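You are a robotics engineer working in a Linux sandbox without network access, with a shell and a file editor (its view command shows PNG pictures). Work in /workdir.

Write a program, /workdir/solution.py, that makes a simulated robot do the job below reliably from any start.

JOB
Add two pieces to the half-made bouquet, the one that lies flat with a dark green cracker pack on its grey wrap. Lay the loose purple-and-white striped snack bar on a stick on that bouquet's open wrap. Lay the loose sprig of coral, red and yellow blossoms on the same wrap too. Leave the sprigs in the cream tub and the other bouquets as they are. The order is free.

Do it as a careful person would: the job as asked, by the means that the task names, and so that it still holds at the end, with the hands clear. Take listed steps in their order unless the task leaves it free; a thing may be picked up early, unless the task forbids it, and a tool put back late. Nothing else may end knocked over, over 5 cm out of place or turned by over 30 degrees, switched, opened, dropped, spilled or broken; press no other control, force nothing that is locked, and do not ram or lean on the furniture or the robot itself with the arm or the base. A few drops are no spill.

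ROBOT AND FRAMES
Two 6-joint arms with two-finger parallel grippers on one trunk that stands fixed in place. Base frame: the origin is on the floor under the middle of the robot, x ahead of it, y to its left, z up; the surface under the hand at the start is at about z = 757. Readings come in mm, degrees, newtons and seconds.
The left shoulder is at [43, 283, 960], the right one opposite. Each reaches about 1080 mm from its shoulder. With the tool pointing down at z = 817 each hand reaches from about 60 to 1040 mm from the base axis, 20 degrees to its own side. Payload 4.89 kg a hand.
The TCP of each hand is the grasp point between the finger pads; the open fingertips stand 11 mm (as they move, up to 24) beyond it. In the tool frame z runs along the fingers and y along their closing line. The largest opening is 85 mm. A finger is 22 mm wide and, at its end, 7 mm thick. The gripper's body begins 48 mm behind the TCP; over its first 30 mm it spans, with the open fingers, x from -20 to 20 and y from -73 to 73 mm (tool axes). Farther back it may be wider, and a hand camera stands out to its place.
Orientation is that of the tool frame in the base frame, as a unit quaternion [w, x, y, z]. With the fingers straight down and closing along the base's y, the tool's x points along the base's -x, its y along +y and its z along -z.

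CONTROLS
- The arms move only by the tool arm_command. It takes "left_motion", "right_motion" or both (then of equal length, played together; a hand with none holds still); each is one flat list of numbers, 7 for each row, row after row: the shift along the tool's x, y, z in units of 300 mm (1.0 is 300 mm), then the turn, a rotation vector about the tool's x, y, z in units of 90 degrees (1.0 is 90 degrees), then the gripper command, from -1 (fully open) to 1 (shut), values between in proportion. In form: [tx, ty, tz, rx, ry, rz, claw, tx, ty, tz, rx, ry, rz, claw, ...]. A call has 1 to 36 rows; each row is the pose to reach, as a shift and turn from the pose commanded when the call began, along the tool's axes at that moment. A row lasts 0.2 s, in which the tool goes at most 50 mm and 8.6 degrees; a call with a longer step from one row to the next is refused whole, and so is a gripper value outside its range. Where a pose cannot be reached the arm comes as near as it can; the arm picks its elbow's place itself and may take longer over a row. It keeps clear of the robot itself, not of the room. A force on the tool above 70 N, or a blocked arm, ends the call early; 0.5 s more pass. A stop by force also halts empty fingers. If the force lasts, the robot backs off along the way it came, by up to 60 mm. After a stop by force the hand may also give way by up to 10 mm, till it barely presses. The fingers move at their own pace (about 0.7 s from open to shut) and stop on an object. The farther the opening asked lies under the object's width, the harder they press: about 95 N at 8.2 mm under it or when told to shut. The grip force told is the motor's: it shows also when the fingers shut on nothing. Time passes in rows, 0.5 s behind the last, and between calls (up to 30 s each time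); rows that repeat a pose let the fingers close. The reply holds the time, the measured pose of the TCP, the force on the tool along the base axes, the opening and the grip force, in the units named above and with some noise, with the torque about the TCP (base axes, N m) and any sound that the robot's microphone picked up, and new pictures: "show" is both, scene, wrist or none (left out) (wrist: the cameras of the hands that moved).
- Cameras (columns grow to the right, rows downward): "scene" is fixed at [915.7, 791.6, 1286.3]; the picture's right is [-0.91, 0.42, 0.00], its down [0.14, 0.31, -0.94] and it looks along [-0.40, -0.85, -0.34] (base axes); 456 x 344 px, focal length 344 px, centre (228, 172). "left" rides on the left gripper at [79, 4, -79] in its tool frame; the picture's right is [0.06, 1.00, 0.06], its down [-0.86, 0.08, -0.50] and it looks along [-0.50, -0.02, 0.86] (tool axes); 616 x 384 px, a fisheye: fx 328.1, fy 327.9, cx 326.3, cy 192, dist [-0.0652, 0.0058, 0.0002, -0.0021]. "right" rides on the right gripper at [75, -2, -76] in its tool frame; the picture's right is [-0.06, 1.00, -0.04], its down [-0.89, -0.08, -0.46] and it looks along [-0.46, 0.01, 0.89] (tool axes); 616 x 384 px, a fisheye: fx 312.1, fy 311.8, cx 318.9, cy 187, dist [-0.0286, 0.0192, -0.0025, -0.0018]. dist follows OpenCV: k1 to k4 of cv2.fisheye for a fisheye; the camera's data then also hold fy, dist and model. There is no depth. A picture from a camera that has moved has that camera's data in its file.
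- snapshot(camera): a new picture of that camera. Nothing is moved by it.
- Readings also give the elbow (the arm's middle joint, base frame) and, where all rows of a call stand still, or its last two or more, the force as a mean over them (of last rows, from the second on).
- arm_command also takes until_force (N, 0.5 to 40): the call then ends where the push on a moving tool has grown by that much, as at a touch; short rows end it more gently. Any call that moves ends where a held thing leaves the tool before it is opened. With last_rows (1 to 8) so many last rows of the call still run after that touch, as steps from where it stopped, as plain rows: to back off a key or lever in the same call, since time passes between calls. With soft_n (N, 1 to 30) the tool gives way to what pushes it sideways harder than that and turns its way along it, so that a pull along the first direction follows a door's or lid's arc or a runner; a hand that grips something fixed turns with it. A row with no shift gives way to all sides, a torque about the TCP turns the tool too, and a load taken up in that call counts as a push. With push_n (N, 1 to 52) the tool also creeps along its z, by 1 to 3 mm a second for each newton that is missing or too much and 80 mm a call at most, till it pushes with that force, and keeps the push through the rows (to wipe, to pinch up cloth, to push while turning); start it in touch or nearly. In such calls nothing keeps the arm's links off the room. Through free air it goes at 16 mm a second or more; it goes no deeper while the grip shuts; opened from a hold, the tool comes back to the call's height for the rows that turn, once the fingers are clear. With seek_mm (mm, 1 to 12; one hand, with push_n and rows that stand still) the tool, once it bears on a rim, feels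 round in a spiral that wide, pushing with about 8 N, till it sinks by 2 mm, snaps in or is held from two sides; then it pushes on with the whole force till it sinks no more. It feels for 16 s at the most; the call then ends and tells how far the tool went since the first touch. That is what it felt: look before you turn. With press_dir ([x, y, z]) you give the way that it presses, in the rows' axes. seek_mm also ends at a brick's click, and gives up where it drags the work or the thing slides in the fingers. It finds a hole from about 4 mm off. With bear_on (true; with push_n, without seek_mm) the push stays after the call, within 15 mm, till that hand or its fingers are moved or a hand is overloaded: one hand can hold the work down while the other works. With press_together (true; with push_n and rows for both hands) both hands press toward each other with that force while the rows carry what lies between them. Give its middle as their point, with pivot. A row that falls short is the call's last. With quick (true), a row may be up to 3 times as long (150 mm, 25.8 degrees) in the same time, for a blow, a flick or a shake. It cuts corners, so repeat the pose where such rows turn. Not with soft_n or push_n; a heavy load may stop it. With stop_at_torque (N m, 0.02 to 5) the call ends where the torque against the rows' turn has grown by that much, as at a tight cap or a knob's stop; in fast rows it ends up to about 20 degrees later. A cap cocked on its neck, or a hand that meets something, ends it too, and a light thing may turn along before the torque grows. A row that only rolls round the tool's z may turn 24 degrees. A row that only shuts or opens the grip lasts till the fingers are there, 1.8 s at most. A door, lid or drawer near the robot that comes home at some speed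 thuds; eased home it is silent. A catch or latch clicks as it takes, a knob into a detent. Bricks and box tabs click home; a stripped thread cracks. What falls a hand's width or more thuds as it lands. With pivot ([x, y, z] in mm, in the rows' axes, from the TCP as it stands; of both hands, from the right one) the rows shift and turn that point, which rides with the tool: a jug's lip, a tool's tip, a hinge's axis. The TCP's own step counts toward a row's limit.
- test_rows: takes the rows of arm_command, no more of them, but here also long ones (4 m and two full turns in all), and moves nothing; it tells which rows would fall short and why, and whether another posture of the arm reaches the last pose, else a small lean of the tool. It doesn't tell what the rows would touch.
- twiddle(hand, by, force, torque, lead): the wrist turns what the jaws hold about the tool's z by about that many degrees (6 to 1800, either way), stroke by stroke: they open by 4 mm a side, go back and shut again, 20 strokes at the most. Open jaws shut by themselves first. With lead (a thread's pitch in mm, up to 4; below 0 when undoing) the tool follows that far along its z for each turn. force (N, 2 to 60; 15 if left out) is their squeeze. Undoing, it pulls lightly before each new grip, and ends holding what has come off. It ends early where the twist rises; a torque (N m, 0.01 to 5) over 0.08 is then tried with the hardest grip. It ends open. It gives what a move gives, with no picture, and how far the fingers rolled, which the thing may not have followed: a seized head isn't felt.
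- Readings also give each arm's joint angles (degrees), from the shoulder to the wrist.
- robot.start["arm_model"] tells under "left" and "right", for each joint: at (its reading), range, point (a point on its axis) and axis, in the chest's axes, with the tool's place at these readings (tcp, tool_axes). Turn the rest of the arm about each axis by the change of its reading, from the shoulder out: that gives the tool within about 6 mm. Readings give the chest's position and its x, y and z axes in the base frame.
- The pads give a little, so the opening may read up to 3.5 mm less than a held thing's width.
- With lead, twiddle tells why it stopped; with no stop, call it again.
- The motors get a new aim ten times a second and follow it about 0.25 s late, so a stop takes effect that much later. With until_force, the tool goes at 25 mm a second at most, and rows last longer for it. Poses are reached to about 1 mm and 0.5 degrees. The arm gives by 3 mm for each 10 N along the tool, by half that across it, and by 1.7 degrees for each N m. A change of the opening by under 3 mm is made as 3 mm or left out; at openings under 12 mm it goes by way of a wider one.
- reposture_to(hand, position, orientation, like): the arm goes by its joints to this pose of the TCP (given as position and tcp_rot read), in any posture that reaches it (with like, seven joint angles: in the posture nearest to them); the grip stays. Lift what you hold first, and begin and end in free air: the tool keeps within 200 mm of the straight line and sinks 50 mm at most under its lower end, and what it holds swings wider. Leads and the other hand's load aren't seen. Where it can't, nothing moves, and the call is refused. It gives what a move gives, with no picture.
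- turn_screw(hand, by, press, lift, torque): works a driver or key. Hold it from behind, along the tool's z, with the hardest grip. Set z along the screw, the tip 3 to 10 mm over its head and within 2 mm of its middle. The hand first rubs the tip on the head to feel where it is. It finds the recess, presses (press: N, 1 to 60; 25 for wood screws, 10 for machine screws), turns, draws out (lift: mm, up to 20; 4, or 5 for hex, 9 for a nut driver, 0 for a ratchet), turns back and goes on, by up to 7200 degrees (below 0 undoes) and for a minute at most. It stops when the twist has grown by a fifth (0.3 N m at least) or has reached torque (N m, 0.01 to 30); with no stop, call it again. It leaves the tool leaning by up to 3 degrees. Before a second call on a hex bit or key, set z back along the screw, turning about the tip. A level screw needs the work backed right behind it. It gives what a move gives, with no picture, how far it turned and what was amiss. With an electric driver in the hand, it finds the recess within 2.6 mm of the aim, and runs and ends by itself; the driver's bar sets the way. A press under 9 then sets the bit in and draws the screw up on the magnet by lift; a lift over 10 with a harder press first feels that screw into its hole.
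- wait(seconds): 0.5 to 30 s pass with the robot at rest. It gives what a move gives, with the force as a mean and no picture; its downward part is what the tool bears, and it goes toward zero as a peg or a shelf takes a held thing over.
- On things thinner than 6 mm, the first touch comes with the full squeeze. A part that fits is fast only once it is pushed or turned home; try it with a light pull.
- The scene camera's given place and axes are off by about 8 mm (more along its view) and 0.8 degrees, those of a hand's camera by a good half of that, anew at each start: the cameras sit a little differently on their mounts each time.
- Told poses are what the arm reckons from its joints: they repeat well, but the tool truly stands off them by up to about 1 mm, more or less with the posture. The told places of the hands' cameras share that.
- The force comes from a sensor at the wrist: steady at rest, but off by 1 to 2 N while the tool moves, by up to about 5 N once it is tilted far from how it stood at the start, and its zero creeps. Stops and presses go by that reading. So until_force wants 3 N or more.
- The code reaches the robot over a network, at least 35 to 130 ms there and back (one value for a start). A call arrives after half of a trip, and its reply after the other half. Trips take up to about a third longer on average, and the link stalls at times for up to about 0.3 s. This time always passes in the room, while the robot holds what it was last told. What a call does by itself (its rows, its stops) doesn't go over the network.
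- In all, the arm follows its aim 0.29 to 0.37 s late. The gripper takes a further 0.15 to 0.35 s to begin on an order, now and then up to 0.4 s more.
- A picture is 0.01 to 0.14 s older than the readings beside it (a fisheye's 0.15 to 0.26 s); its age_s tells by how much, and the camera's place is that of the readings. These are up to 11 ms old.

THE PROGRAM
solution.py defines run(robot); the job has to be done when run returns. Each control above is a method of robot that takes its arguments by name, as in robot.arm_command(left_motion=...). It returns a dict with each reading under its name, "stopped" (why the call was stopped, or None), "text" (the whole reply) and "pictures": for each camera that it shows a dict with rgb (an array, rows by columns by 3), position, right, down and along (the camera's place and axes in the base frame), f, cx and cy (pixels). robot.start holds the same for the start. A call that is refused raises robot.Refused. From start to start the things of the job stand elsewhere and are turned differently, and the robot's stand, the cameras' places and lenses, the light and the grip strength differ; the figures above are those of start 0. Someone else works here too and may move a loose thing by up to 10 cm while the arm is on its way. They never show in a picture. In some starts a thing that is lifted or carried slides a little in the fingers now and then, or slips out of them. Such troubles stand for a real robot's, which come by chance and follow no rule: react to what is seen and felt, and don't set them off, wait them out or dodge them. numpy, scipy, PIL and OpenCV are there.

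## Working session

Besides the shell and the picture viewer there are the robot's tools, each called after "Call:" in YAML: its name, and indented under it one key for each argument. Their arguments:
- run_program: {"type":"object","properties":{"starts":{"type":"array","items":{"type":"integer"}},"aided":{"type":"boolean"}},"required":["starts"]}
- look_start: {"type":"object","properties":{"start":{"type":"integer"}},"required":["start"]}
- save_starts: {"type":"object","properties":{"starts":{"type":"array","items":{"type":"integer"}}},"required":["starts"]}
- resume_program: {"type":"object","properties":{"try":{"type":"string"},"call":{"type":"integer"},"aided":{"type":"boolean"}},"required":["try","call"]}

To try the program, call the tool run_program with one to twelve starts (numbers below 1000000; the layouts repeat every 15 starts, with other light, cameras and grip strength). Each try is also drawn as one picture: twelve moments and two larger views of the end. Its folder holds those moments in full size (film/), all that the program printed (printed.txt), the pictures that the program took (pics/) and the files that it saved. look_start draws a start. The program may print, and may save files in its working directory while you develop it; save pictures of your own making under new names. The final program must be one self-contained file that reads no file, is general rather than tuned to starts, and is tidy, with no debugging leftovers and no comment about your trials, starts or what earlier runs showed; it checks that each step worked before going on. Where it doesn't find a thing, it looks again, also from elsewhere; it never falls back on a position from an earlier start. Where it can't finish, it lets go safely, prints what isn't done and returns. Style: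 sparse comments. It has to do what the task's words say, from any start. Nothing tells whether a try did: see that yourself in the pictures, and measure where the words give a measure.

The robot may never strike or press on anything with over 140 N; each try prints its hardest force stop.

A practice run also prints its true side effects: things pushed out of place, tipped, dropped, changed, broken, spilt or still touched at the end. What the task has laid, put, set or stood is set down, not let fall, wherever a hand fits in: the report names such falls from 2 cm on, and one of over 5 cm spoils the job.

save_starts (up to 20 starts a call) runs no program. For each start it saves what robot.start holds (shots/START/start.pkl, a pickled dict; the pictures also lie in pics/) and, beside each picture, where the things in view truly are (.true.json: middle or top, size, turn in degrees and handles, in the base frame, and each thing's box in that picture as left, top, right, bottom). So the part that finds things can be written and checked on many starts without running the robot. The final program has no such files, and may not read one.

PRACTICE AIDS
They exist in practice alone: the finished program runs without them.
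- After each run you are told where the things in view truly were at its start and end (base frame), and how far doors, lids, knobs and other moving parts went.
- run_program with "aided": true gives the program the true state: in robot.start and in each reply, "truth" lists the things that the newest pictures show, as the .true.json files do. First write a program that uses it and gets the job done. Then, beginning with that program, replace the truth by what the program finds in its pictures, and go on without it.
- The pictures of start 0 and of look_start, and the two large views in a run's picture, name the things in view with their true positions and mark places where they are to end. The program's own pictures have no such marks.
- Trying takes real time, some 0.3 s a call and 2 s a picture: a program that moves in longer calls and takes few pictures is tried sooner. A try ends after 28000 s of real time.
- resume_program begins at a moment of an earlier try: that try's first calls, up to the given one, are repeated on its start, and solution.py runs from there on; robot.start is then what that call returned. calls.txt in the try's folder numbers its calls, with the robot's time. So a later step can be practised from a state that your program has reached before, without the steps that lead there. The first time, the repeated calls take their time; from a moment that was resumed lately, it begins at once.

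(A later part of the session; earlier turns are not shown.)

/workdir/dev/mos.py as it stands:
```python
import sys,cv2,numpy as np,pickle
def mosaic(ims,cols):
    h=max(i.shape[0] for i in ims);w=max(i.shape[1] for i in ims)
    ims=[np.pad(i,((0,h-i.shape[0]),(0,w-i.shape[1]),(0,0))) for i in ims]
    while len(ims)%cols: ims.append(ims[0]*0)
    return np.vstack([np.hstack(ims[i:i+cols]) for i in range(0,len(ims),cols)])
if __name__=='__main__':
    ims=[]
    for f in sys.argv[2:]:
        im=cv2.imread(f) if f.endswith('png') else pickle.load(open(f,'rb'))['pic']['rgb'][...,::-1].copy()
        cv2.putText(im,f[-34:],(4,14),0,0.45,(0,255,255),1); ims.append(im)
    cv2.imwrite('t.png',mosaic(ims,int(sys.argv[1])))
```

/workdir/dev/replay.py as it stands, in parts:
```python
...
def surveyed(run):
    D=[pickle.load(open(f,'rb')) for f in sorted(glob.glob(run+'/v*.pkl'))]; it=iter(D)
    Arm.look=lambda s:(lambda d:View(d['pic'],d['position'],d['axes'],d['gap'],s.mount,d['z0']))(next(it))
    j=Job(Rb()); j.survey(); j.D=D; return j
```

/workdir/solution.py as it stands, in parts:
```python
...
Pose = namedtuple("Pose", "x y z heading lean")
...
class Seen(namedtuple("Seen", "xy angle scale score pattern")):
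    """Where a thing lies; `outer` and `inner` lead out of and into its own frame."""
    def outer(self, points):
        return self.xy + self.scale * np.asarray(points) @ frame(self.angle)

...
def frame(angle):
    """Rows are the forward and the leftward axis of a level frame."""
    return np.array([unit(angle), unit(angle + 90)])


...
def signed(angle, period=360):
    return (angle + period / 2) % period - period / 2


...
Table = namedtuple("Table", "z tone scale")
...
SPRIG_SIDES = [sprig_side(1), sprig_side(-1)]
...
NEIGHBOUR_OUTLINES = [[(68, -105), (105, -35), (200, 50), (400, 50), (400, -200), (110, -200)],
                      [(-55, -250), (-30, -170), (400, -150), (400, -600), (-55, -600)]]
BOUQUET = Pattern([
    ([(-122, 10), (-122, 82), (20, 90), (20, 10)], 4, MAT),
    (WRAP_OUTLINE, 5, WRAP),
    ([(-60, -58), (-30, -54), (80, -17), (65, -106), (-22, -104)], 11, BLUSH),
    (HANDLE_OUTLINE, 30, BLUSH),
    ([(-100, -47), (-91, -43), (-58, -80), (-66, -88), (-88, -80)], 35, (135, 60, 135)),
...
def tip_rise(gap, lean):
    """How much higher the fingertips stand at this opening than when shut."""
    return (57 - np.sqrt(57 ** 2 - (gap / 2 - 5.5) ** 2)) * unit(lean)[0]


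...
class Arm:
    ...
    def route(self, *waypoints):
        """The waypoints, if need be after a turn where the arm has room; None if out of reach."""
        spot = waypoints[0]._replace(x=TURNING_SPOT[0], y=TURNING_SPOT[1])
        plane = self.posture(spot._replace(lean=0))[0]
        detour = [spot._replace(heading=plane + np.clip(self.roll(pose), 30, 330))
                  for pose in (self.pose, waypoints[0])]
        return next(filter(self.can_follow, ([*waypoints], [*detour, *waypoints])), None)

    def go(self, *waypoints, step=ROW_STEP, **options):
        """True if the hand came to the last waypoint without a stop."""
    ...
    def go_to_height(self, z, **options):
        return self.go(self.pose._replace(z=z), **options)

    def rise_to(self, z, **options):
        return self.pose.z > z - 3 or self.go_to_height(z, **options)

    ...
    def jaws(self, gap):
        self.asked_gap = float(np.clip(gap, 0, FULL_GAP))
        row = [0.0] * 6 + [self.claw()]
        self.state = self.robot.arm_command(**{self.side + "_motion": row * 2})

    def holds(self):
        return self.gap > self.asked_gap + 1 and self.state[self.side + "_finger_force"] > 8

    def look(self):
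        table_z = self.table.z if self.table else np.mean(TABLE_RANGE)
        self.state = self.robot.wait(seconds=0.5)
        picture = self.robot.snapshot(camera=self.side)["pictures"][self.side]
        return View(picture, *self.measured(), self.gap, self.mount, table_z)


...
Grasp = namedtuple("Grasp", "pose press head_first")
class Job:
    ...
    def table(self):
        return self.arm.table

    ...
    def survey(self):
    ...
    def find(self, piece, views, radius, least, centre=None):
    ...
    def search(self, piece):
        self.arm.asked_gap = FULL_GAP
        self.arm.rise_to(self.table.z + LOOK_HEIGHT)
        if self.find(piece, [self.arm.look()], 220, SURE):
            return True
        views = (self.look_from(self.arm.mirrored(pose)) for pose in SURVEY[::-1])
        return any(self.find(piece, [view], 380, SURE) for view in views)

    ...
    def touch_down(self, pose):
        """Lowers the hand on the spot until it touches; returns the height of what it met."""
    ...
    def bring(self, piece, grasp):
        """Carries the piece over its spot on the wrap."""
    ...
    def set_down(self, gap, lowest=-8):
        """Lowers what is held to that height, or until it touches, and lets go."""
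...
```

```bash
cd /workdir && cat dev/x1.py; for r in 021_start8 022_start8 024_start8 025_start8 020_start8 023_start8 023_start12; do echo == $r; cat runs/$r/printed.txt | cut -c1-420; done; tail -20 runs/022_start8/solution.py; python3 dev/mos.py 2 runs/026_start8/v18_aim.pkl runs/026_start8/v19_grip.pkl runs/026_start7/v1[45]_*.pkl
```

```text
def run(robot):
    import pickle
    arm = Arm(robot, "right"); arm.asked_gap = 24 * .88 - 11; z = 664.9; n = [0]
    def show(tag):
        s = robot.snapshot(camera="right"); T = {t["name"][:5]: t for t in s["truth"] if t["name"] in ("half-made bouquet", "coconut bar on a stick")}
        cv2.imwrite("x%d.png" % n[0], s["pictures"]["right"]["rgb"][..., ::-1]); n[0] += 1
        print(tag, "z%.0f g%.0f" % (arm.pose.z - z, arm.gap), np.int32(arm.state["right_wrist_force"]), *[(k[:3], *map(int, t["centre"]), int(t["yaw"]), t["tilt"]) for k, t in sorted(T.items())])
    show("0"); arm.feel_down(z + 40, 5); show("40")
    for h in (30, 22, 18, 15, 12, 10, 8, 6, 4):
        if arm.feel_down(z + h): show("touch"); break
        show("")
== 021_start8
[410. 353. 689.  31.  30.] [60.8, 61.6, 0.0, 74.5, 162.5, 104.2, -153.7] [-50.4, -11.2, 0.0, 75.6, 64.3, 90.0, -50.4] [13.1, 352.1, 1377.1] [  60.2 -420.   960.1]
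[[-170.0, 170.0], [-95.0, 112.0], [0.0, 0.0], [2.0, 164.0], [-66.0, 273.0], [-170.0, 170.0], [-175.0, 175.0]] [[-170.0, 170.0], [-95.0, 112.0], [0.0, 0.0], [2.0, 164.0], [-66.0, 273.0], [-170.0, 170.0], [-175.0, 175.0]]
14 [655, 670, 691, 710, 716, 704, 674, 626, 563, 491, 416, 348, 297, 279] right hand would fall short: row 1, 2, 3, 4, 5, 6, 7, 8, 9, 10, 11, 12, 13, 14 (row 1: the arm would meet the other arm; short by 21.0 mm and 15.0 degrees; another posture of the arm reaches the last pose)
16 [557, 469, 423, 472, 526, 573, 605, 615, 603, 570, 519, 460, 406, 363, 287, 279] every row is in reach
1 [615] right hand would fall short: row 1 (row 1: the arm would meet the other arm; short by 56.0 mm and 0.0 degrees; no clear posture reaches the last pose from here; it does with the tool turned by [11.0, 7.0, 8.0] degrees about the base axes)
(np.float64(57.57521248021637), np.float64(825.4830924544355)) 175.42478751978362
(np.float64(55.19031346614544), np.float64(812.6759547768683)) 170.80968653385457
(np.float64(54.859447555706495), np.float64(793.1519498029713)) 172.14055244429352
== 022_start8
18 rows right hand would fall short: row 17, 18 (row 17: joint 6 at its end (1 is at the shoulder); short by 7.0 mm and 22.0 degrees; another posture of the arm reaches the last pose)
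18 plain right hand would fall short: row 9, 10, 11, 12, 13, 14, 15, 16, 17, 18 (row 9: joint 6 at its end (1 is at the shoulder); short by 2.0 mm and 169.0 degrees; another posture of the arm reaches the last pose)
18 full every row is in reach
plain move [450.  20. 780. 189.  30.] [450.  20. 780.  85.  30.] 79.2 clock: 79.2
left_position: [399.6, 620.3, 1303.8]
left_tcp_rot: [0.0, 0.0, 1.0, -0.001]
left_wrist_force: [-0.4, 0.0, 0.0]
left_moment: [0.0, -0.04, 0.01]
left_finger_gap: 85.3
left_finger_force: 0.0

== 024_start8
40 z40 g15 [0 1 1] ('coc', 894, -83, 691, 125, 12) ('cor', 939, -138, 729, -164, 85) ('hal', 901, -117, 686, -34, 92)
touch z6 g15 [0 0 1] ('coc', 845, -34, 671, 128, 21) ('cor', 939, -139, 696, -164, 84) ('hal', 901, -117, 684, -34, 90)
open z6 g25 [0 0 0] ('coc', 845, -34, 671, 128, 21) ('cor', 939, -134, 694, -168, 76) ('hal', 897, -112, 685, -33, 90)
open z14 g45 [0 0 0] ('coc', 845, -34, 671, 127, 21) ('cor', 938, -129, 695, -170, 55) ('hal', 894, -109, 684, -31, 92)
open z20 g77 [0 0 0] ('coc', 845, -34, 671, 127, 21) ('cor', 935, -124, 691, -178, 28) ('hal', 894, -109, 684, -31, 93)
up z67 g77 [0 0 0] ('coc', 845, -34, 671, 127, 21) ('cor', 935, -124, 690, -178, 28) ('hal', 894, -109, 684, -31, 93)
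== 025_start8
0 z53 g15 [0 1 0] ('coc', 894, -83, 691, 125, 12) ('hal', 901, -117, 686, -34, 92)
40 z40 g15 [0 1 1] ('coc', 894, -83, 691, 125, 12) ('hal', 901, -117, 686, -34, 92)
 z30 g15 [0 0 1] ('coc', 894, -83, 691, 125, 12) ('hal', 901, -117, 686, -34, 92)
 z22 g15 [0 1 1] ('coc', 894, -83, 691, 125, 12) ('hal', 901, -117, 686, -34, 92)
 z18 g15 [0 0 1] ('coc', 894, -83, 691, 125, 12) ('hal', 901, -117, 686, -34, 92)
 z14 g15 [0 0 1] ('coc', 894, -83, 691, 125, 12) ('hal', 901, -117, 686, -34, 92)
 z12 g15 [0 0 1] ('coc', 894, -83, 691, 125, 12) ('hal', 901, -117, 685, -34, 92)
 z10 g15 [0 0 1] ('coc', 893, -82, 692, 126, 14) ('hal', 901, -117, 685, -33, 93)
 z8 g15 [0 0 1] ('coc', 892, -80, 693, 127, 12) ('hal', 900, -117, 684, -33, 90)
 z6 g15 [0 0 0] ('coc', 869, -59, 676, 142, 23) ('hal', 901, -117, 684, -34, 90)
touch z6 g15 [0 0 1] ('coc', 848, -33, 671, 128, 21) ('hal', 900, -117, 684, -34, 89)
== 020_start8
bar(411 353 a31 s0.98) rig(322 151 a-108 s0.93) z665.0 S0.88 bq(899 -118 a13 s0.69) tall2
bar(409 353 a31 s1.01) aim(h31 l30 nat) touchN touch-0.8 bar(408 352 a29 s0.62) grip 35mm 82N bring[t71 [409 352 688  31  29] ] z23 downT-0 => -
bar(410 353 a30 s1.01) bar(410 353 a31 s1.03) aim(h31 l30 nat) touchN touch-0.9 bar(408 352 a29 s0.61) grip 35mm 83N bring[t110 [410 353 688  31  30] ] z23 downT-1 => -
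bar(410 353 a30 s1.00) bar(410 353 a31 s1.02) aim(h31 l30 nat) touchN touch-0.9 bar(408 353 a29 s0.63) grip 35mm 82N bring[t150 [410 352 688  31  29] ] z23 downT3 => -
bar(412 351 a32 s1.02) bar(412 350 a32 s1.03) aim(h32 l30 nat) touchN touch-0.7 bar(410 350 a32 s0.61) grip[t191 [411 352 675  33  30] ] 18mm 25N => [-415  648]
rig(322 153 a-107 s0.93) aim(h252 l30 nat) touch-0.8 rig(322 154 a-107 s0.90) grip 23mm 87N bq(899 -117 a12 s0.72) bring z53 downF40 downT35 rig(971 -140 a44 s0.43) bq(899 -118 a14 s0.76) => [ 73 -45]
rig(976 -118 a-32 s0.91) rig(975 -115 a-33 s0.90) aim(h326 l30 nat) touch2.2 rig(974 -113 a-33 s0.84) grip 22mm 79N bq(899 -115 a14 s0.75) bring z52 downF39 downT12 rig(901 -153 a30 s0.91) bq(893 -108 a16 s0.72) => [ -6 -51]
bar(417 344 a34 s1.03) aim(h34 l30 nat) touch6.2 touch-0.7 bar(414 345 a33 s0.61) grip 35mm 42N bring[t356 [417 344 688  35  29] ] z23 downT-0 => -
bar(418 345 a34 s1.02) bar(418 344 a34 s1.01) aim(h34 l30 nat) touch6.2 touch-0.9 bar(416 344 a33 s0.62) grip 35mm 43N bring[t398 [418 344 689  34  29] ] z24 downT-1 => -
bar(419 345 a34 s1.03) bar(419 345 a34 s1.03) aim(h34 l30 nat) touch6.2 touch-0.6 bar(417 344 a33 s0.61) grip 35mm 86N bring[t440 [418 344 689  34  29] ] z24 downT-0 => -
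bar(419 345 a34 s0.99) bar(419 345 a35 s1.02) aim(h35 l30 nat) touch6.3 touch-0.9 bar(417 344 a33 s0.62) grip 35mm 87N bring[t481 [418 345 688  35  29] ] z23 downT-0 => -
bar(419 345 a34 s1.02) bar(419 344 a35 s1.01) aim(h35 l30 nat) touch6.3 touch-0.8 bar(417 345 a33 s0.61) grip 35mm 83N bring[t523 [419 344 688  35  29] ] z23 downT-0 => -
bar(420 345 a34 s1.03) bar(420 345 a34 s1.03) aim(h34 l30 nat) touch6.4 touch-0.9 bar(418 345 a33 s0.62) grip 35mm 86N bring[t565 [420 345 688  34  29] ] z23 downT-0 => -
bar(420 345 a34 s1.03) bar(420 345 a34 s1.03) aim(h34 l30 nat) touch6.0 touch-0.9 bar(419 344 a33 s0.61) grip 35mm 87N bring[t607 [420 344 687  34  29] ] z22 downT-0 => -
bar(421 345 a34 s1.00) bar(421 345 a34 s1.02) aim(h34 l30 nat) touch6.3 touch-0.9 bar(420 344 a33 s0.59) grip 35mm 83N bring[t648 [420 345 688  35  30] ] z23 downT-1 => -
Not done: the snack bar was not seen on the bouquet's wrap.
== 023_start8
bar(411 353 a31 s1.00) rig(322 151 a-108 s0.92) z664.9 S0.88 bq(899 -117 a13 s0.70) tall2
aimN[t21 [ 800  -60 1019   40   30] ] <left z665.6> bar(411 355 a31 s1.03) aim(h211 l30 rev) touch-1.6 touch-1.4 barN grip[t83 [411 355 664 211  29] ] 60mm 0N bar(378 266 a9 s1.01) <right z664.9> => [-473  562]
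bar(380 265 a10 s1.04) aim(h190 l30 rev) touch7.7 touch-0.5 bar(380 264 a9 s0.99) grip 35mm 87N bq(898 -117 a13 s0.74) bring z53 downF40 downT17 bar(849 -110 a-145 s0.77) bq(900 -118 a14 s0.74) => [-52  22]
rig(322 153 a-107 s0.93) aim(h252 l30 nat) touch-0.2 rig(322 154 a-107 s0.91) grip 23mm 43N bq(899 -116 a13 s0.61) bring z52 downF40 downT6 barN rig(932 -124 a14 s0.83) bq(895 -113 a17 s0.74) => [ 36 -25]
barN barN barN barN barN barN => -
barN barN barN barN barN barN => -
barN barN barN barN barN barN => -
barN barN barN barN barN barN => -
barN barN barN barN barN barN => -
barN barN barN barN barN barN => -
barN barN barN barN barN barN => -
barN barN barN barN barN barN => -
Not done: the snack bar was not seen on the bouquet's wrap.
== 023_start12
bar(373 363 a-112 s1.04) rig(363 -55 a141 s0.91) z680.4 S0.90 bq(866 55 a23 s0.82) tall2
bar(373 362 a-111 s1.03) bar(373 362 a-112 s1.03) aim(h67 l36 rev) touch-0.5 touch1.4 barN grip[t62 [374 362 681  67  36] ] 60mm 0N => -
bar(384 288 a-108 s1.03) bar(385 287 a-107 s1.02) aim(h72 l30 rev) touch7.6 touch-0.4 bar(387 285 a-107 s0.85) grip 36mm 81N bq(865 54 a23 s0.76) bring z53 downF39 downT14 bar(823 52 a-142 s0.83) bq(867 53 a24 s0.71) => [-45  19]
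rig(363 -55 a142 s0.95) aim(h142 l30 nat) touch-0.4 rig(363 -55 a142 s0.90) grip 29mm 78N bq(867 54 a23 s0.64) bring z52 downF40 downT30 bar(822 53 a-141 s0.84) rig(930 38 a49 s0.73) bq(867 53 a24 s0.68) => [ 56 -43]
rig(931 36 a48 s0.67) aim(h48 l30 nat) touch88.8 rig(930 37 a48 s0.69) grip[t179 [936  42 773  48  30] ] 10mm 0N => [ 56 -44]
rig(930 38 a48 s0.68) aim(h48 l30 nat) touch87.0 rig(929 38 a47 s0.73) grip[t195 [935  43 770  48  29] ] 11mm 0N => [ 56 -43]
rig(929 38 a47 s0.71) aim(h47 l36 nat) touch85.5 rig(929 38 a48 s0.70) grip[t210 [943  53 770  47  35] ] 10mm 0N => [ 55 -42]
rig(929 39 a48 s0.70) aim(h48 l30 nat) touch78.1 rig(929 39 a49 s0.69) grip[t226 [925  34 761  48  29] ] 11mm 0N => [ 56 -42]
rig(928 39 a48 s0.67) aim(h48 l30 nat) touch84.2 rig(928 38 a48 s0.70) grip[t242 [934  44 767  48  29] ] 10mm 0N => [ 55 -42]
rig(928 38 a48 s0.70) aim(h48 l30 nat) touch83.3 rig(928 38 a47 s0.71) grip[t258 [933  43 766  48  30] ] 10mm 0N => [ 55 -43]
rig(928 38 a48 s0.69) aim(h48 l36 nat) touch83.0 rig(929 38 a47 s0.72) grip[t274 [942  54 767  48  36] ] 10mm 0N => [ 55 -43]
rig(929 38 a48 s0.73) aim(h48 l30 nat) touch74.6 rig(929 38 a48 s0.74) grip[t290 [925  34 758  48  30] ] 11mm 0N => [ 55 -43]
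rig(929 38 a47 s0.72) aim(h47 l30 nat) touch82.0 rig(928 38 a47 s0.74) grip[t306 [933  43 766  47  30] ] 10mm 0N => [ 55 -43]
rig(929 38 a47 s0.73) aim(h47 l30 nat) touch80.6 rig(929 38 a47 s0.74) grip[t321 [933  43 764  47  29] ] 11mm 0N => [ 55 -42]
rig(928 38 a47 s0.73) aim(h47 l36 nat) touch87.4 rig(929 38 a47 s0.76) grip[t337 [941  53 770  47  35] ] 11mm 0N => [ 55 -43]
Not done: the blossom sprig was not seen on the bouquet's wrap.
            turn = Rotation.from_matrix(axes.T @ tool_axes(pose)).as_rotvec(degrees=True)
            last = min((turn * (1 + k * 360 / (np.linalg.norm(turn) + 1e-9)) for k in (0, -1, 1)), key=lambda t: np.linalg.norm(t - last))
            rows += [*(axes.T @ (tcp(pose) - position) / 300), *(last / 90), arm.claw()]
        return {"right_motion": [float(v) for v in rows]}
    def t(*w):
        p = arm.path(w, 120, 25)
        for f in (arm.rows, plain, full):
            try: print(len(p), f.__name__, robot.test_rows(**f(p))["text"][:260])
            except robot.Refused as e: print("refused", e)
    z = 704
    goal = [Pose(521, -124, z, 55, 30), Pose(640, -169, z, 33, 30), Pose(829, -125, z, 25, 30)]
    spot = goal[0]._replace(x=450, y=20)
    plane = arm.posture(spot._replace(lean=0))[0]
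    det = [spot._replace(heading=plane + np.clip(arm.roll(p), 30, 330)) for p in (arm.pose, goal[0])]
    t(*det, *goal)
    arm.go(det[0]._replace(z=780))
    p = arm.path([det[1]._replace(z=780)])[:35]
    try:
        arm.state = robot.arm_command(**plain(p)); print("plain move", np.round(arm.pose), np.round(p[-1]), arm.state["clock"], arm.state["text"][:200])
    except robot.Refused as e: print("refused", e)
```

View /workdir/t.png

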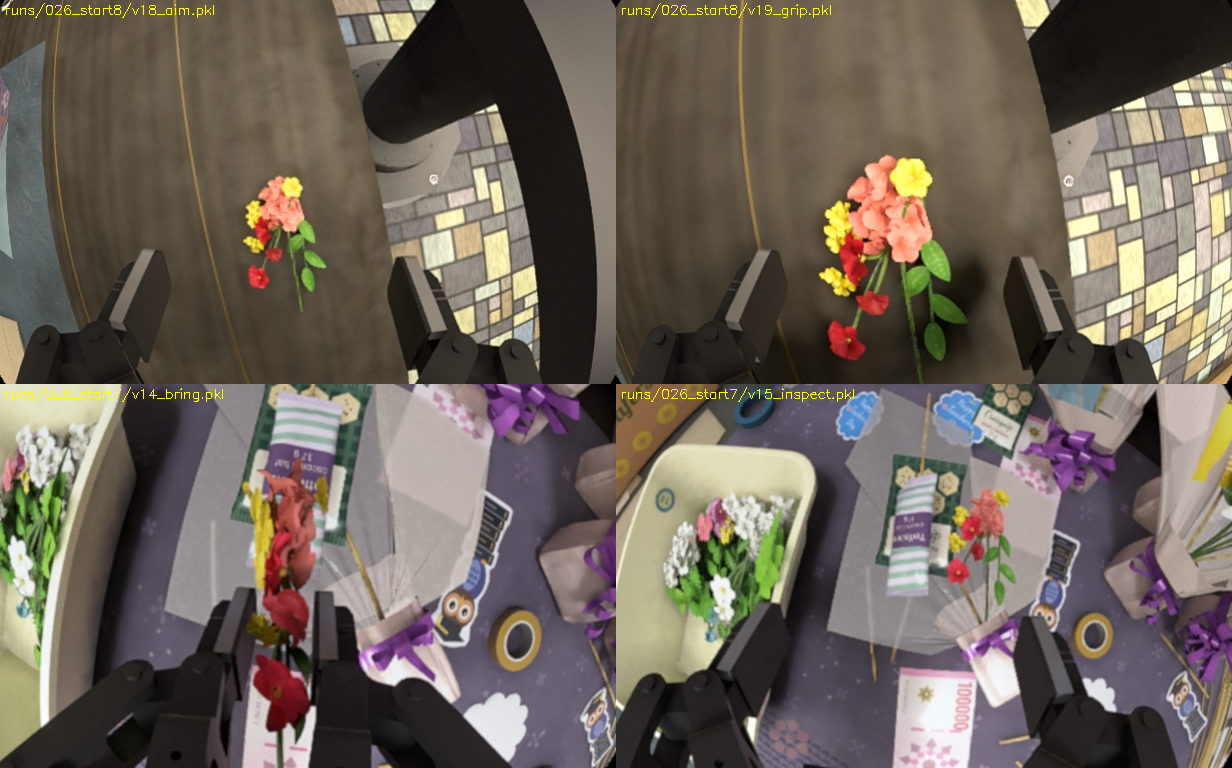

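```bash
cd /workdir && cat > dev/x1.py <<'E'


def run(robot):
    job = Job(robot); job.survey(); arm, p = job.arm, job.sprig; S = job.table.scale; n = [0]
    def show(tag):
        s = robot.snapshot(camera="right"); t = [t for t in s["truth"] if t["name"].startswith("coral")]
        pose = arm.pose
        if tag == "up": cv2.imwrite("x%d.png" % n[0], s["pictures"]["right"]["rgb"][..., ::-1]); n[0] += 1
        out = "%s g%.1f %dN" % (tag, arm.gap / S, arm.state["right_finger_force"])
        if t:
            t = t[0]; rel = frame(pose.heading) @ (np.array(t["centre"][:2]) - pose[:2]) / S
            out += " (%d %d %d y%d t%d)" % (*rel, t["centre"][2] - pose.z, signed(t["yaw"] - pose.heading), t["tilt"])
        print(out, end=" | ")
    for at in (-12, 0, 8, 16, 22, 28, 34, 42):
        p.grip_at = at
        if not p.seen: job.search(p)
        arm.asked_gap = 85; arm.rise_to(job.table.z + 60)
        pose = Pose(*p.seen.outer((at, 0)), job.table.z, p.seen.angle, 30)
        arm.go(*arm.route(pose._replace(z=pose.z + 100)))
        job.find(p, [arm.look()], 100, 0.5, pose[:2])
        pose = Pose(*p.seen.outer((at, 0)), job.table.z, p.seen.angle, 30)
        floor = job.touch_down(pose)
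        arm.go_to_height(floor - tip_rise(24 * S, 30) + 1)
        print("at", at, "side", SPRIG_SIDES.index(p.seen.pattern), end=" "); show("open")
        arm.jaws(24 * S - 11); show("shut")
        arm.go_to_height(floor + 15, step=15); show("up"); print()
        job.set_down(77); p.seen = None
E
cat src/*.py dev/x1.py > solution.py
```

```text
(no output)
```

Call:
run_program:
  starts: [1,6]
  aided: true

```text
start 1: the program ran to its end; ended at 264 s after 211 calls; force stops 0; side effects: none; picture: runs/027_start1/film.png
truly, at the start (base frame, mm): coconut bar on a stick middle [309.0, -82.0, 667.0], turned 178.0 degrees; half-made bouquet middle [912.0, -34.0, 681.0], turned -23.0 degrees; coral blossom sprig middle [483.0, -112.0, 673.0], turned -134.0 degrees; orange carrying handle middle [510.0, -289.0, 724.0], turned to -0.0 degrees (shut 0.0, open 95.0); dark grey film offcut middle [661.0, -349.0, 661.0], its own corners [[646.0, -333.0, 661.0], [656.0, -370.0, 661.0], [676.0, -365.0, 661.0], [666.0, -328.0, 661.0]], 100% lying open; craft case lid middle [500.0, -290.0, 714.0], turned to -0.0 degrees (shut 0.0, open 112.0); card trimming middle [635.0, -314.0, 663.0], turned 84.0 degrees; card trimming middle [646.0, -313.0, 663.0], turned 61.0 degrees; cream film offcut middle [621.0, -304.0, 661.0], its own corners [[612.0, -292.0, 661.0], [623.0, -319.0, 661.0], [631.0, -316.0, 661.0], [620.0, -289.0, 661.0]], 100% lying open; card trimming middle [637.0, -292.0, 663.0], turned -10.0 degrees; card trimming middle [656.0, -284.0, 663.0], turned -69.0 degrees; grey film offcut middle [657.0, -289.0, 661.0], its own corners [[638.0, -269.0, 661.0], [650.0, -317.0, 661.0], [676.0, -310.0, 661.0], [665.0, -262.0, 661.0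]], 100% lying open; card trimming middle [656.0, -283.0, 664.0], turned 4.0 degrees; card trimming middle [633.0, -270.0, 663.0], turned -18.0 degrees; craft case middle [498.0, -290.0, 684.0], turned -88.0 degrees; pink film offcut middle [620.0, -268.0, 661.0], its own corners [[614.0, -261.0, 661.0], [617.0, -277.0, 661.0], [627.0, -274.0, 661.0], [623.0, -259.0, 661.0]], 100% lying open
truly, at the end (base frame, mm): coconut bar on a stick middle [309.0, -82.0, 667.0], turned 178.0 degrees; half-made bouquet middle [912.0, -34.0, 681.0], turned -23.0 degrees; coral blossom sprig middle [492.0, -144.0, 673.0], turned -79.0 degrees; orange carrying handle middle [510.0, -289.0, 724.0], turned to -0.0 degrees (shut 0.0, open 95.0); craft case lid middle [500.0, -290.0, 714.0], turned to -0.0 degrees (shut 0.0, open 112.0); orange clasp middle [450.0, -292.0, 700.0], turned to -0.0 degrees (shut 0.0, open 80.0); card trimming middle [623.0, -215.0, 662.0], turned 71.0 degrees; craft case middle [498.0, -290.0, 684.0], turned -88.0 degrees; card trimming middle [639.0, -203.0, 663.0], turned 36.0 degrees; beige film offcut middle [614.0, -239.0, 661.0], its own corners [[605.0, -227.0, 661.0], [611.0, -254.0, 661.0], [623.0, -251.0, 661.0], [617.0, -224.0, 661.0]], 100% lying open; card trimming middle [649.0, -224.0, 663.0], turned -46.0 degrees; green film offcut middle [652.0, -231.0, 661.0], its own corners [[634.0, -214.0, 662.0], [645.0, -252.0, 661.0], [669.0, -247.0, 662.0], [658.0, -207.0, 661.0]], 100% lying open; pink film offcut middle [620.0, -268.0, 661.0], its own corners [[614.0, -261.0, 661.0], [617.0, -277.0, 661.0], [627.0, -274.0, 661.0], [623.0, -259.0, 661.0]], 100% lying open; card trimming middle [643.0, -251.0, 663.0], turned 0.0 degrees; card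 trimming middle [633.0, -270.0, 663.0], turned -18.0 degrees; cream film offcut middle [621.0, -304.0, 661.0], its own corners [[612.0, -292.0, 661.0], [623.0, -319.0, 661.0], [631.0, -316.0, 661.0], [620.0, -289.0, 661.0]], 100% lying open
truly, parts that move: orange carrying handle turns from 0 (shut) to 95 (open) degrees: -0 at the start, -0 to -0 on the way, -0 at the end; craft case lid turns from 0 (shut) to 112 (open) degrees: -0 at the start, -0 to -0 on the way, -0 at the end; orange clasp turns from 0 (shut) to 80 (open) degrees: -0 at the start, -0 to -0 on the way, -0 at the end
at -12 side 0 open g98.6 0N (12 -2 12 y168 t13) | shut g28.7 70N (13 -5 22 y167 t109) | up g27.8 65N (15 -4 19 y168 t108) | 
at 0 side 0 open g98.6 0N (0 -3 12 y167 t13) | shut g23.0 72N (10 -3 24 y179 t84) | up g23.0 73N (10 -3 25 y179 t84) | 
at 8 side 0 open g98.1 0N (-7 -4 11 y167 t13) | shut g32.7 71N (-5 -6 25 y175 t47) | up g32.7 70N (-5 -6 25 y175 t47) | 
at 16 side 0 open g98.6 0N (-15 -4 12 y167 t13) | shut g27.8 73N (-12 -9 23 y173 t82) | up g27.8 73N (-10 -7 21 y173 t82) | 
at 22 side 0 open g98.6 0N (-22 0 12 y167 t13) | shut g36.9 73N (-20 -5 19 y157 t63) | up g36.9 73N (-17 -1 16 y157 t63) | 
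at 28 side 0 open g98.6 0N (-28 0 12 y167 t13) | shut g33.8 69N (-28 -2 17 y152 t62) | up g32.5 63N (-26 2 13 y152 t63) | 
at 34 side 0 open g98.6 0N (-33 1 12 y167 t13) | shut g28.7 73N (-41 0 18 y150 t63) | up g28.2 73N (-39 1 16 y150 t64) | 
at 42 side 0 open g98.1 0N (-40 -1 11 y167 t13) | shut g25.6 73N (-45 -13 24 y-163 t71) | up g25.6 74N (-45 -12 24 y-163 t71) |

start 6: the program ran to its end; ended at 295 s after 222 calls; force stops 0; side effects: none; picture: runs/027_start6/film.png
truly, at the start (base frame, mm): coconut bar on a stick middle [441.0, 191.0, 774.0], turned 43.0 degrees; half-made bouquet middle [1007.0, -56.0, 789.0], turned -31.0 degrees; coral blossom sprig middle [508.0, 2.0, 780.0], turned -180.0 degrees; orange carrying handle middle [539.0, -311.0, 838.0], turned to -0.0 degrees (shut 0.0, open 95.0); craft case lid middle [528.0, -309.0, 826.0], turned to -0.0 degrees (shut 0.0, open 112.0); orange clasp middle [473.0, -299.0, 810.0], turned to -0.0 degrees (shut 0.0, open 80.0); craft case middle [527.0, -309.0, 792.0], turned -100.0 degrees; torn carton flap middle [800.0, 380.0, 767.0], turned -83.0 degrees; piece of cardboard middle [861.0, 294.0, 767.0], turned -93.0 degrees; white blossom sprig middle [841.0, 126.0, 806.0], turned 50.0 degrees; beige film offcut middle [632.0, -244.0, 766.0], its own corners [[623.0, -229.0, 766.0], [626.0, -261.0, 766.0], [640.0, -259.0, 766.0], [638.0, -228.0, 766.0]], 100% lying open; card trimming middle [645.0, -218.0, 768.0], turned 64.0 degrees; pink film offcut middle [634.0, -278.0, 766.0], its own corners [[628.0, -270.0, 766.0], [629.0, -288.0, 766.0], [641.0, -287.0, 766.0], [639.0, -269.0, 766.0]], 100% lying open; card trimming middle [666.0, -207.0, 768.0], turned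 28.0 degrees; card trimming middle [660.0, -247.0, 768.0], turned -22.0 degrees; card trimming middle [648.0, -283.0, 768.0], turned -26.0 degrees
truly, at the end (base frame, mm): coconut bar on a stick middle [441.0, 191.0, 774.0], turned 43.0 degrees; half-made bouquet middle [1007.0, -56.0, 789.0], turned -31.0 degrees; coral blossom sprig middle [501.0, 19.0, 776.0], turned -155.0 degrees; card trimming middle [645.0, -218.0, 768.0], turned 64.0 degrees; card trimming middle [666.0, -207.0, 768.0], turned 28.0 degrees; beige film offcut middle [632.0, -244.0, 766.0], its own corners [[623.0, -229.0, 766.0], [626.0, -261.0, 766.0], [640.0, -259.0, 766.0], [638.0, -228.0, 766.0]], 100% lying open; lobed leaf sprig middle [851.0, 38.0, 824.0], turned 0.0 degrees; card trimming middle [674.0, -233.0, 768.0], turned -54.0 degrees; cream flower tub middle [846.0, 92.0, 814.0], turned -74.0 degrees; green film offcut middle [676.0, -239.0, 766.0], its own corners [[658.0, -218.0, 768.0], [665.0, -263.0, 766.0], [694.0, -261.0, 766.0], [686.0, -214.0, 766.0]], 100% lying open; card trimming middle [660.0, -247.0, 768.0], turned -22.0 degrees; white blossom sprig middle [841.0, 126.0, 806.0], turned 50.0 degrees; long foliage bunch middle [854.0, 62.0, 787.0], turned -74.0 degrees; card trimming middle [664.0, -260.0, 769.0], turned -17.0 degrees; pink film offcut middle [634.0, -278.0, 766.0], its own corners [[628.0, -270.0, 766.0], [629.0, -288.0, 766.0], [641.0, -287.0, 766.0], [639.0, -269.0, 766.0]], 100% lying open; orange clasp middle [473.0, -299.0, 810.0], turned to -0.0 degrees (shut 0.0, open 80.0)
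truly, parts that move: orange carrying handle turns from 0 (shut) to 95 (open) degrees: -0 at the start, -0 to -0 on the way, -0 at the end; craft case lid turns from 0 (shut) to 112 (open) degrees: -0 at the start, -0 to -0 on the way, -0 at the end; orange clasp turns from 0 (shut) to 80 (open) degrees: -0 at the start, -0 to -0 on the way, -0 at the end
at -12 side 0 open g83.8 0N (12 0 13 y167 t13) | shut g26.5 58N (14 -4 21 y164 t97) | up g25.1 57N (12 -3 22 y171 t95) | 
at 0 side 0 open g83.8 0N (1 -2 13 y167 t13) | shut g27.2 55N (9 -2 23 y166 t103) | up g27.2 55N (6 -1 23 y166 t103) | 
at 8 side 0 open g83.8 0N (-5 0 13 y167 t13) | shut g25.8 57N (1 -6 22 y169 t88) | up g25.8 57N (1 -7 23 y169 t88) | 
at 16 side 0 open g83.8 0N (-15 0 12 y167 t13) | shut g24.4 56N (-1 0 28 y168 t91) | up g24.4 56N (-2 0 28 y168 t92) | 
at 22 side 0 open g83.8 0N (-21 17 19 y160 t86) | shut g29.7 57N (-23 2 21 y168 t101) | up g29.7 57N (-23 2 21 y168 t101) | 
at 28 side 1 open g83.8 0N (-28 0 9 y-170 t170) | shut g29.3 53N (-34 -1 2 y-170 t169) | up g29.3 53N (-34 -1 1 y-170 t169) | 
at 34 side 1 open g83.8 0N (-36 0 9 y-170 t170) | shut g24.8 57N (-41 -2 0 y-168 t163) | up g24.8 58N (-41 -1 0 y-168 t163) | 
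at 42 side 1 open g83.5 0N (-43 0 9 y-168 t170) | shut g18.2 30N (-49 2 17 y-171 t144) | up g17.5 30N (-52 3 14 y-173 t149) |
```

```bash
cd /workdir && cat > dev/state.py <<'E'
# prints a snippet that rebuilds the Job state of a run: python3 dev/state.py RUN
exec(open('/workdir/dev/replay.py').read())
j=surveyed('/workdir/runs/'+sys.argv[1]); r=lambda a:np.round(a,3).tolist()
print(f'''

def restored(robot):
    j = Job(robot); j.arm.mount[:] = {r(j.arm.mount)}
    j.arm.table = Table({j.table.z:.2f}, np.float32({r(j.table.tone)}), {j.table.scale:.3f})
    j.bouquet = Seen(np.array({r(j.bouquet.xy)}), {j.bouquet.angle:.2f}, {j.bouquet.scale:.3f}, 1, BOUQUET)
    j.tall_things = [(np.array(o), h) for o, h in {[(r(o),float(h)) for o,h in j.tall_things]}]
    j.neighbours = [(j.bouquet.outer(o), 400) for o in NEIGHBOUR_OUTLINES]
    return j
''')
E
python3 dev/state.py 026_start8 > dev/st8.py
cat > dev/x1.py <<'E'

def run(robot):
    job = restored(robot); arm, p = job.arm, job.sprig; S = job.table.scale
    def show(tag):
        s = robot.snapshot(camera="right"); t = [t for t in s["truth"] if t["name"].startswith("coral")]
        pose = arm.pose
        out = "%s t%.1f ask%.1f g%.1f %dN" % (tag, arm.state["clock"], arm.asked_gap, arm.gap, arm.state["right_finger_force"])
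        if t:
            t = t[0]; rel = frame(pose.heading) @ (np.array(t["centre"][:2]) - pose[:2]) / S
            out += " (%d %d %d y%d t%d)" % (*rel, t["centre"][2] - pose.z, signed(t["yaw"] - pose.heading), t["tilt"])
        print(out, (arm.state["stopped"] or "")[30:60])
    pose = arm.pose; grasp = Grasp(pose, None, True)
    arm.jaws(24 * S - 11); show("shut")
    arm.jaws(arm.gap - 1); show("relax")
    arm.go_to_height(job.table.z + 25, step=15); show("up")
    print(job.bring(p, grasp), np.int32(arm.pose)); show("brought")
    if arm.holds():
        for d in (-3, -3, -3, 3.5, 3.5, 3): arm.jaws(arm.asked_gap + d); show("step")
E
cat src/*.py dev/st8.py dev/x1.py > solution.py
```

```text
(no output)
```

Call:
resume_program:
  try: "026_start8"
  call: 129
  aided: true

```text
start 8: the program ran to its end; ended at 199 s after 9 calls; force stops 0; side effects: sprig coral is still touched; picture: runs/028_start8/film.png
truly, at the start (base frame, mm): coconut bar on a stick middle [369.0, 329.0, 671.0], turned -59.0 degrees; half-made bouquet middle [901.0, -117.0, 684.0], turned -34.0 degrees; coral blossom sprig middle [325.0, 153.0, 677.0], turned 60.0 degrees; sealed wafer carton middle [840.0, 355.0, 729.0], turned -114.0 degrees; pink play banknote middle [739.0, -192.0, 665.0], its own corners [[662.0, -190.0, 664.0], [685.0, -246.0, 664.0], [816.0, -193.0, 664.0], [793.0, -137.0, 664.0]], 100% lying open; lobed leaf sprig middle [773.0, -31.0, 721.0], turned -19.0 degrees; torn carton flap middle [759.0, 272.0, 665.0], turned -96.0 degrees; card trimming middle [597.0, -235.0, 666.0], turned 25.0 degrees; card trimming middle [603.0, -257.0, 666.0], turned -57.0 degrees; green film offcut middle [606.0, -263.0, 664.0], its own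 corners [[593.0, -243.0, 665.0], [594.0, -284.0, 664.0], [619.0, -284.0, 664.0], [618.0, -242.0, 664.0]], 100% lying open; card trimming middle [579.0, -244.0, 666.0], turned 61.0 degrees; card trimming middle [590.0, -269.0, 666.0], turned -26.0 degrees; card trimming middle [593.0, -286.0, 667.0], turned 10.0 degrees; beige film offcut middle [566.0, -266.0, 664.0], its own corners [[559.0, -253.0, 664.0], [560.0, -280.0, 664.0], [573.0, -280.0, 664.0], [572.0, -252.0, 664.0]], 100% lying open; card trimming middle [600.0, -317.0, 667.0], turned -7.0 degrees; piece of cardboard middle [788.0, 194.0, 665.0], turned -96.0 degrees
truly, at the end (base frame, mm): coconut bar on a stick middle [935.0, -83.0, 683.0], turned 116.0 degrees; half-made bouquet middle [901.0, -117.0, 685.0], turned -34.0 degrees; coral blossom sprig middle [363.0, 92.0, 734.0], turned 33.0 degrees; white blossom sprig middle [763.0, 47.0, 699.0], turned 47.0 degrees; card trimming middle [579.0, -244.0, 666.0], turned 61.0 degrees; cream flower tub middle [767.0, 18.0, 706.0], turned -77.0 degrees; card trimming middle [597.0, -235.0, 666.0], turned 25.0 degrees; craft case lid middle [461.0, -302.0, 717.0], turned to -0.0 degrees (shut 0.0, open 112.0); craft case middle [460.0, -301.0, 687.0], turned -142.0 degrees; orange carrying handle middle [467.0, -310.0, 726.0], turned to -0.0 degrees (shut 0.0, open 95.0); beige film offcut middle [566.0, -266.0, 664.0], its own corners [[559.0, -253.0, 664.0], [560.0, -280.0, 664.0], [573.0, -280.0, 664.0], [572.0, -252.0, 664.0]], 100% lying open; piece of cardboard middle [788.0, 194.0, 665.0], turned -96.0 degrees; lobed leaf sprig middle [773.0, -31.0, 721.0], turned -19.0 degrees; long foliage bunch middle [772.0, -8.0, 683.0], turned -77.0 degrees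; short foliage bunch middle [792.0, 53.0, 679.0], turned -77.0 degrees; card trimming middle [603.0, -257.0, 666.0], turned -57.0 degrees
truly, parts that move: orange carrying handle turns from 0 (shut) to 95 (open) degrees: -0 at the start, -0 to -0 on the way, -0 at the end; craft case lid turns from 0 (shut) to 112 (open) degrees: -0 at the start, -0 to -0 on the way, -0 at the end; orange clasp turns from 0 (shut) to 80 (open) degrees: -0 at the start, -0 to -0 on the way, -0 at the end
shut t193.7 ask10.1 g22.7 86N (1 -9 25 y173 t83) 
relax t195.5 ask21.7 g22.0 7N (3 -2 28 y173 t102) 
up t196.7 ask21.7 g22.0 7N (3 -2 28 y173 t102) 
False [363  93 705 218  29]
brought t198.8 ask21.7 g22.0 6N (1 1 28 y174 t101)  the held thing left the tool;
```

```bash
cd /workdir && python3 - <<'E'
s=open('dev/x1.py').read()
s=s[:s.index('    pose = arm.pose; grasp')]
open('dev/xh.py','w').write(s)
open('dev/x1.py','w').write(s+'''    pose = arm.pose; grasp = Grasp(pose, None, True)
    arm.jaws(24 * S - 11); show("shut")
    arm.jaws(arm.gap - 3); show("relax")
    arm.go_to_height(job.table.z + 25, step=15); show("up")
    for k in range(3):
        ok = job.bring(p, grasp); print(ok, np.int32(arm.pose)); show("brought")
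        if ok or not arm.holds(): break
''')
E
cat src/*.py dev/st8.py dev/x1.py > solution.py
```

```text
(no output)
```

Call:
resume_program:
  try: "026_start8"
  call: 129
  aided: true

```text
start 8: the program ran to its end; ended at 208 s after 13 calls; force stops 0; side effects: sprig coral is still touched; picture: runs/029_start8/film.png
truly, at the start (base frame, mm): coconut bar on a stick middle [369.0, 329.0, 671.0], turned -59.0 degrees; half-made bouquet middle [901.0, -117.0, 684.0], turned -34.0 degrees; coral blossom sprig middle [325.0, 153.0, 677.0], turned 60.0 degrees; sealed wafer carton middle [840.0, 355.0, 729.0], turned -114.0 degrees; pink play banknote middle [739.0, -192.0, 665.0], its own corners [[662.0, -190.0, 664.0], [685.0, -246.0, 664.0], [816.0, -193.0, 664.0], [793.0, -137.0, 664.0]], 100% lying open; lobed leaf sprig middle [773.0, -31.0, 721.0], turned -19.0 degrees; torn carton flap middle [759.0, 272.0, 665.0], turned -96.0 degrees; card trimming middle [597.0, -235.0, 666.0], turned 25.0 degrees; card trimming middle [603.0, -257.0, 666.0], turned -57.0 degrees; green film offcut middle [606.0, -263.0, 664.0], its own corners [[593.0, -243.0, 665.0], [594.0, -284.0, 664.0], [619.0, -284.0, 664.0], [618.0, -242.0, 664.0]], 100% lying open; card trimming middle [579.0, -244.0, 666.0], turned 61.0 degrees; card trimming middle [590.0, -269.0, 666.0], turned -26.0 degrees; card trimming middle [593.0, -286.0, 667.0], turned 10.0 degrees; beige film offcut middle [566.0, -266.0, 664.0], its own corners [[559.0, -253.0, 664.0], [560.0, -280.0, 664.0], [573.0, -280.0, 664.0], [572.0, -252.0, 664.0]], 100% lying open; card trimming middle [600.0, -317.0, 667.0], turned -7.0 degrees; piece of cardboard middle [788.0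, 194.0, 665.0], turned -96.0 degrees
truly, at the end (base frame, mm): coconut bar on a stick middle [935.0, -83.0, 683.0], turned 116.0 degrees; half-made bouquet middle [901.0, -117.0, 685.0], turned -34.0 degrees; coral blossom sprig middle [915.0, -152.0, 760.0], turned -158.0 degrees; spare owl topper middle [905.0, -222.0, 665.0], turned 6.0 degrees; short skewer middle [837.0, -121.0, 665.0], turned -170.0 degrees; half-hidden play banknote middle [991.0, -168.0, 664.0], its own corners [[918.0, -146.0, 664.0], [924.0, -206.0, 664.0], [1064.0, -191.0, 664.0], [1058.0, -131.0, 664.0]], 100% lying open; short skewer middle [812.0, -102.0, 665.0], turned -149.0 degrees; coconut bar bouquet middle [1066.0, -126.0, 815.0], turned -92.0 degrees; clear tape roll middle [882.0, -271.0, 670.0], turned -96.0 degrees; blue greeting topper middle [1018.0, -86.0, 667.0], turned 32.0 degrees; jasmine wafer bouquet middle [993.0, -271.0, 799.0], turned -117.0 degrees; jasmine sprig middle [804.0, -12.0, 719.0], turned 12.0 degrees; cracker pack middle [1049.0, -119.0, 668.0], turned 6.0 degrees; lobed leaf sprig middle [773.0, -31.0, 721.0], turned -19.0 degrees; small blue topper middle [980.0, 5.0, 664.0], turned 9.0 degrees; pink play banknote middle [739.0, -192.0, 665.0], its own corners [[662.0, -190.0, 664.0], [685.0, -246.0, 664.0], [816.0, -193.0, 664.0], [793.0, -137.0, 664.0]], 100% lying open
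shut t193.7 ask10.1 g22.7 86N (1 -9 25 y173 t83) 
relax t195.5 ask19.7 g22.7 21N (1 -9 25 y173 t83) 
up t196.7 ask19.7 g22.7 20N (1 -9 25 y173 t82) 
True [ 912 -149  733   25   30]
brought t207.5 ask19.7 g22.0 14N (1 -3 26 y176 t82)
```

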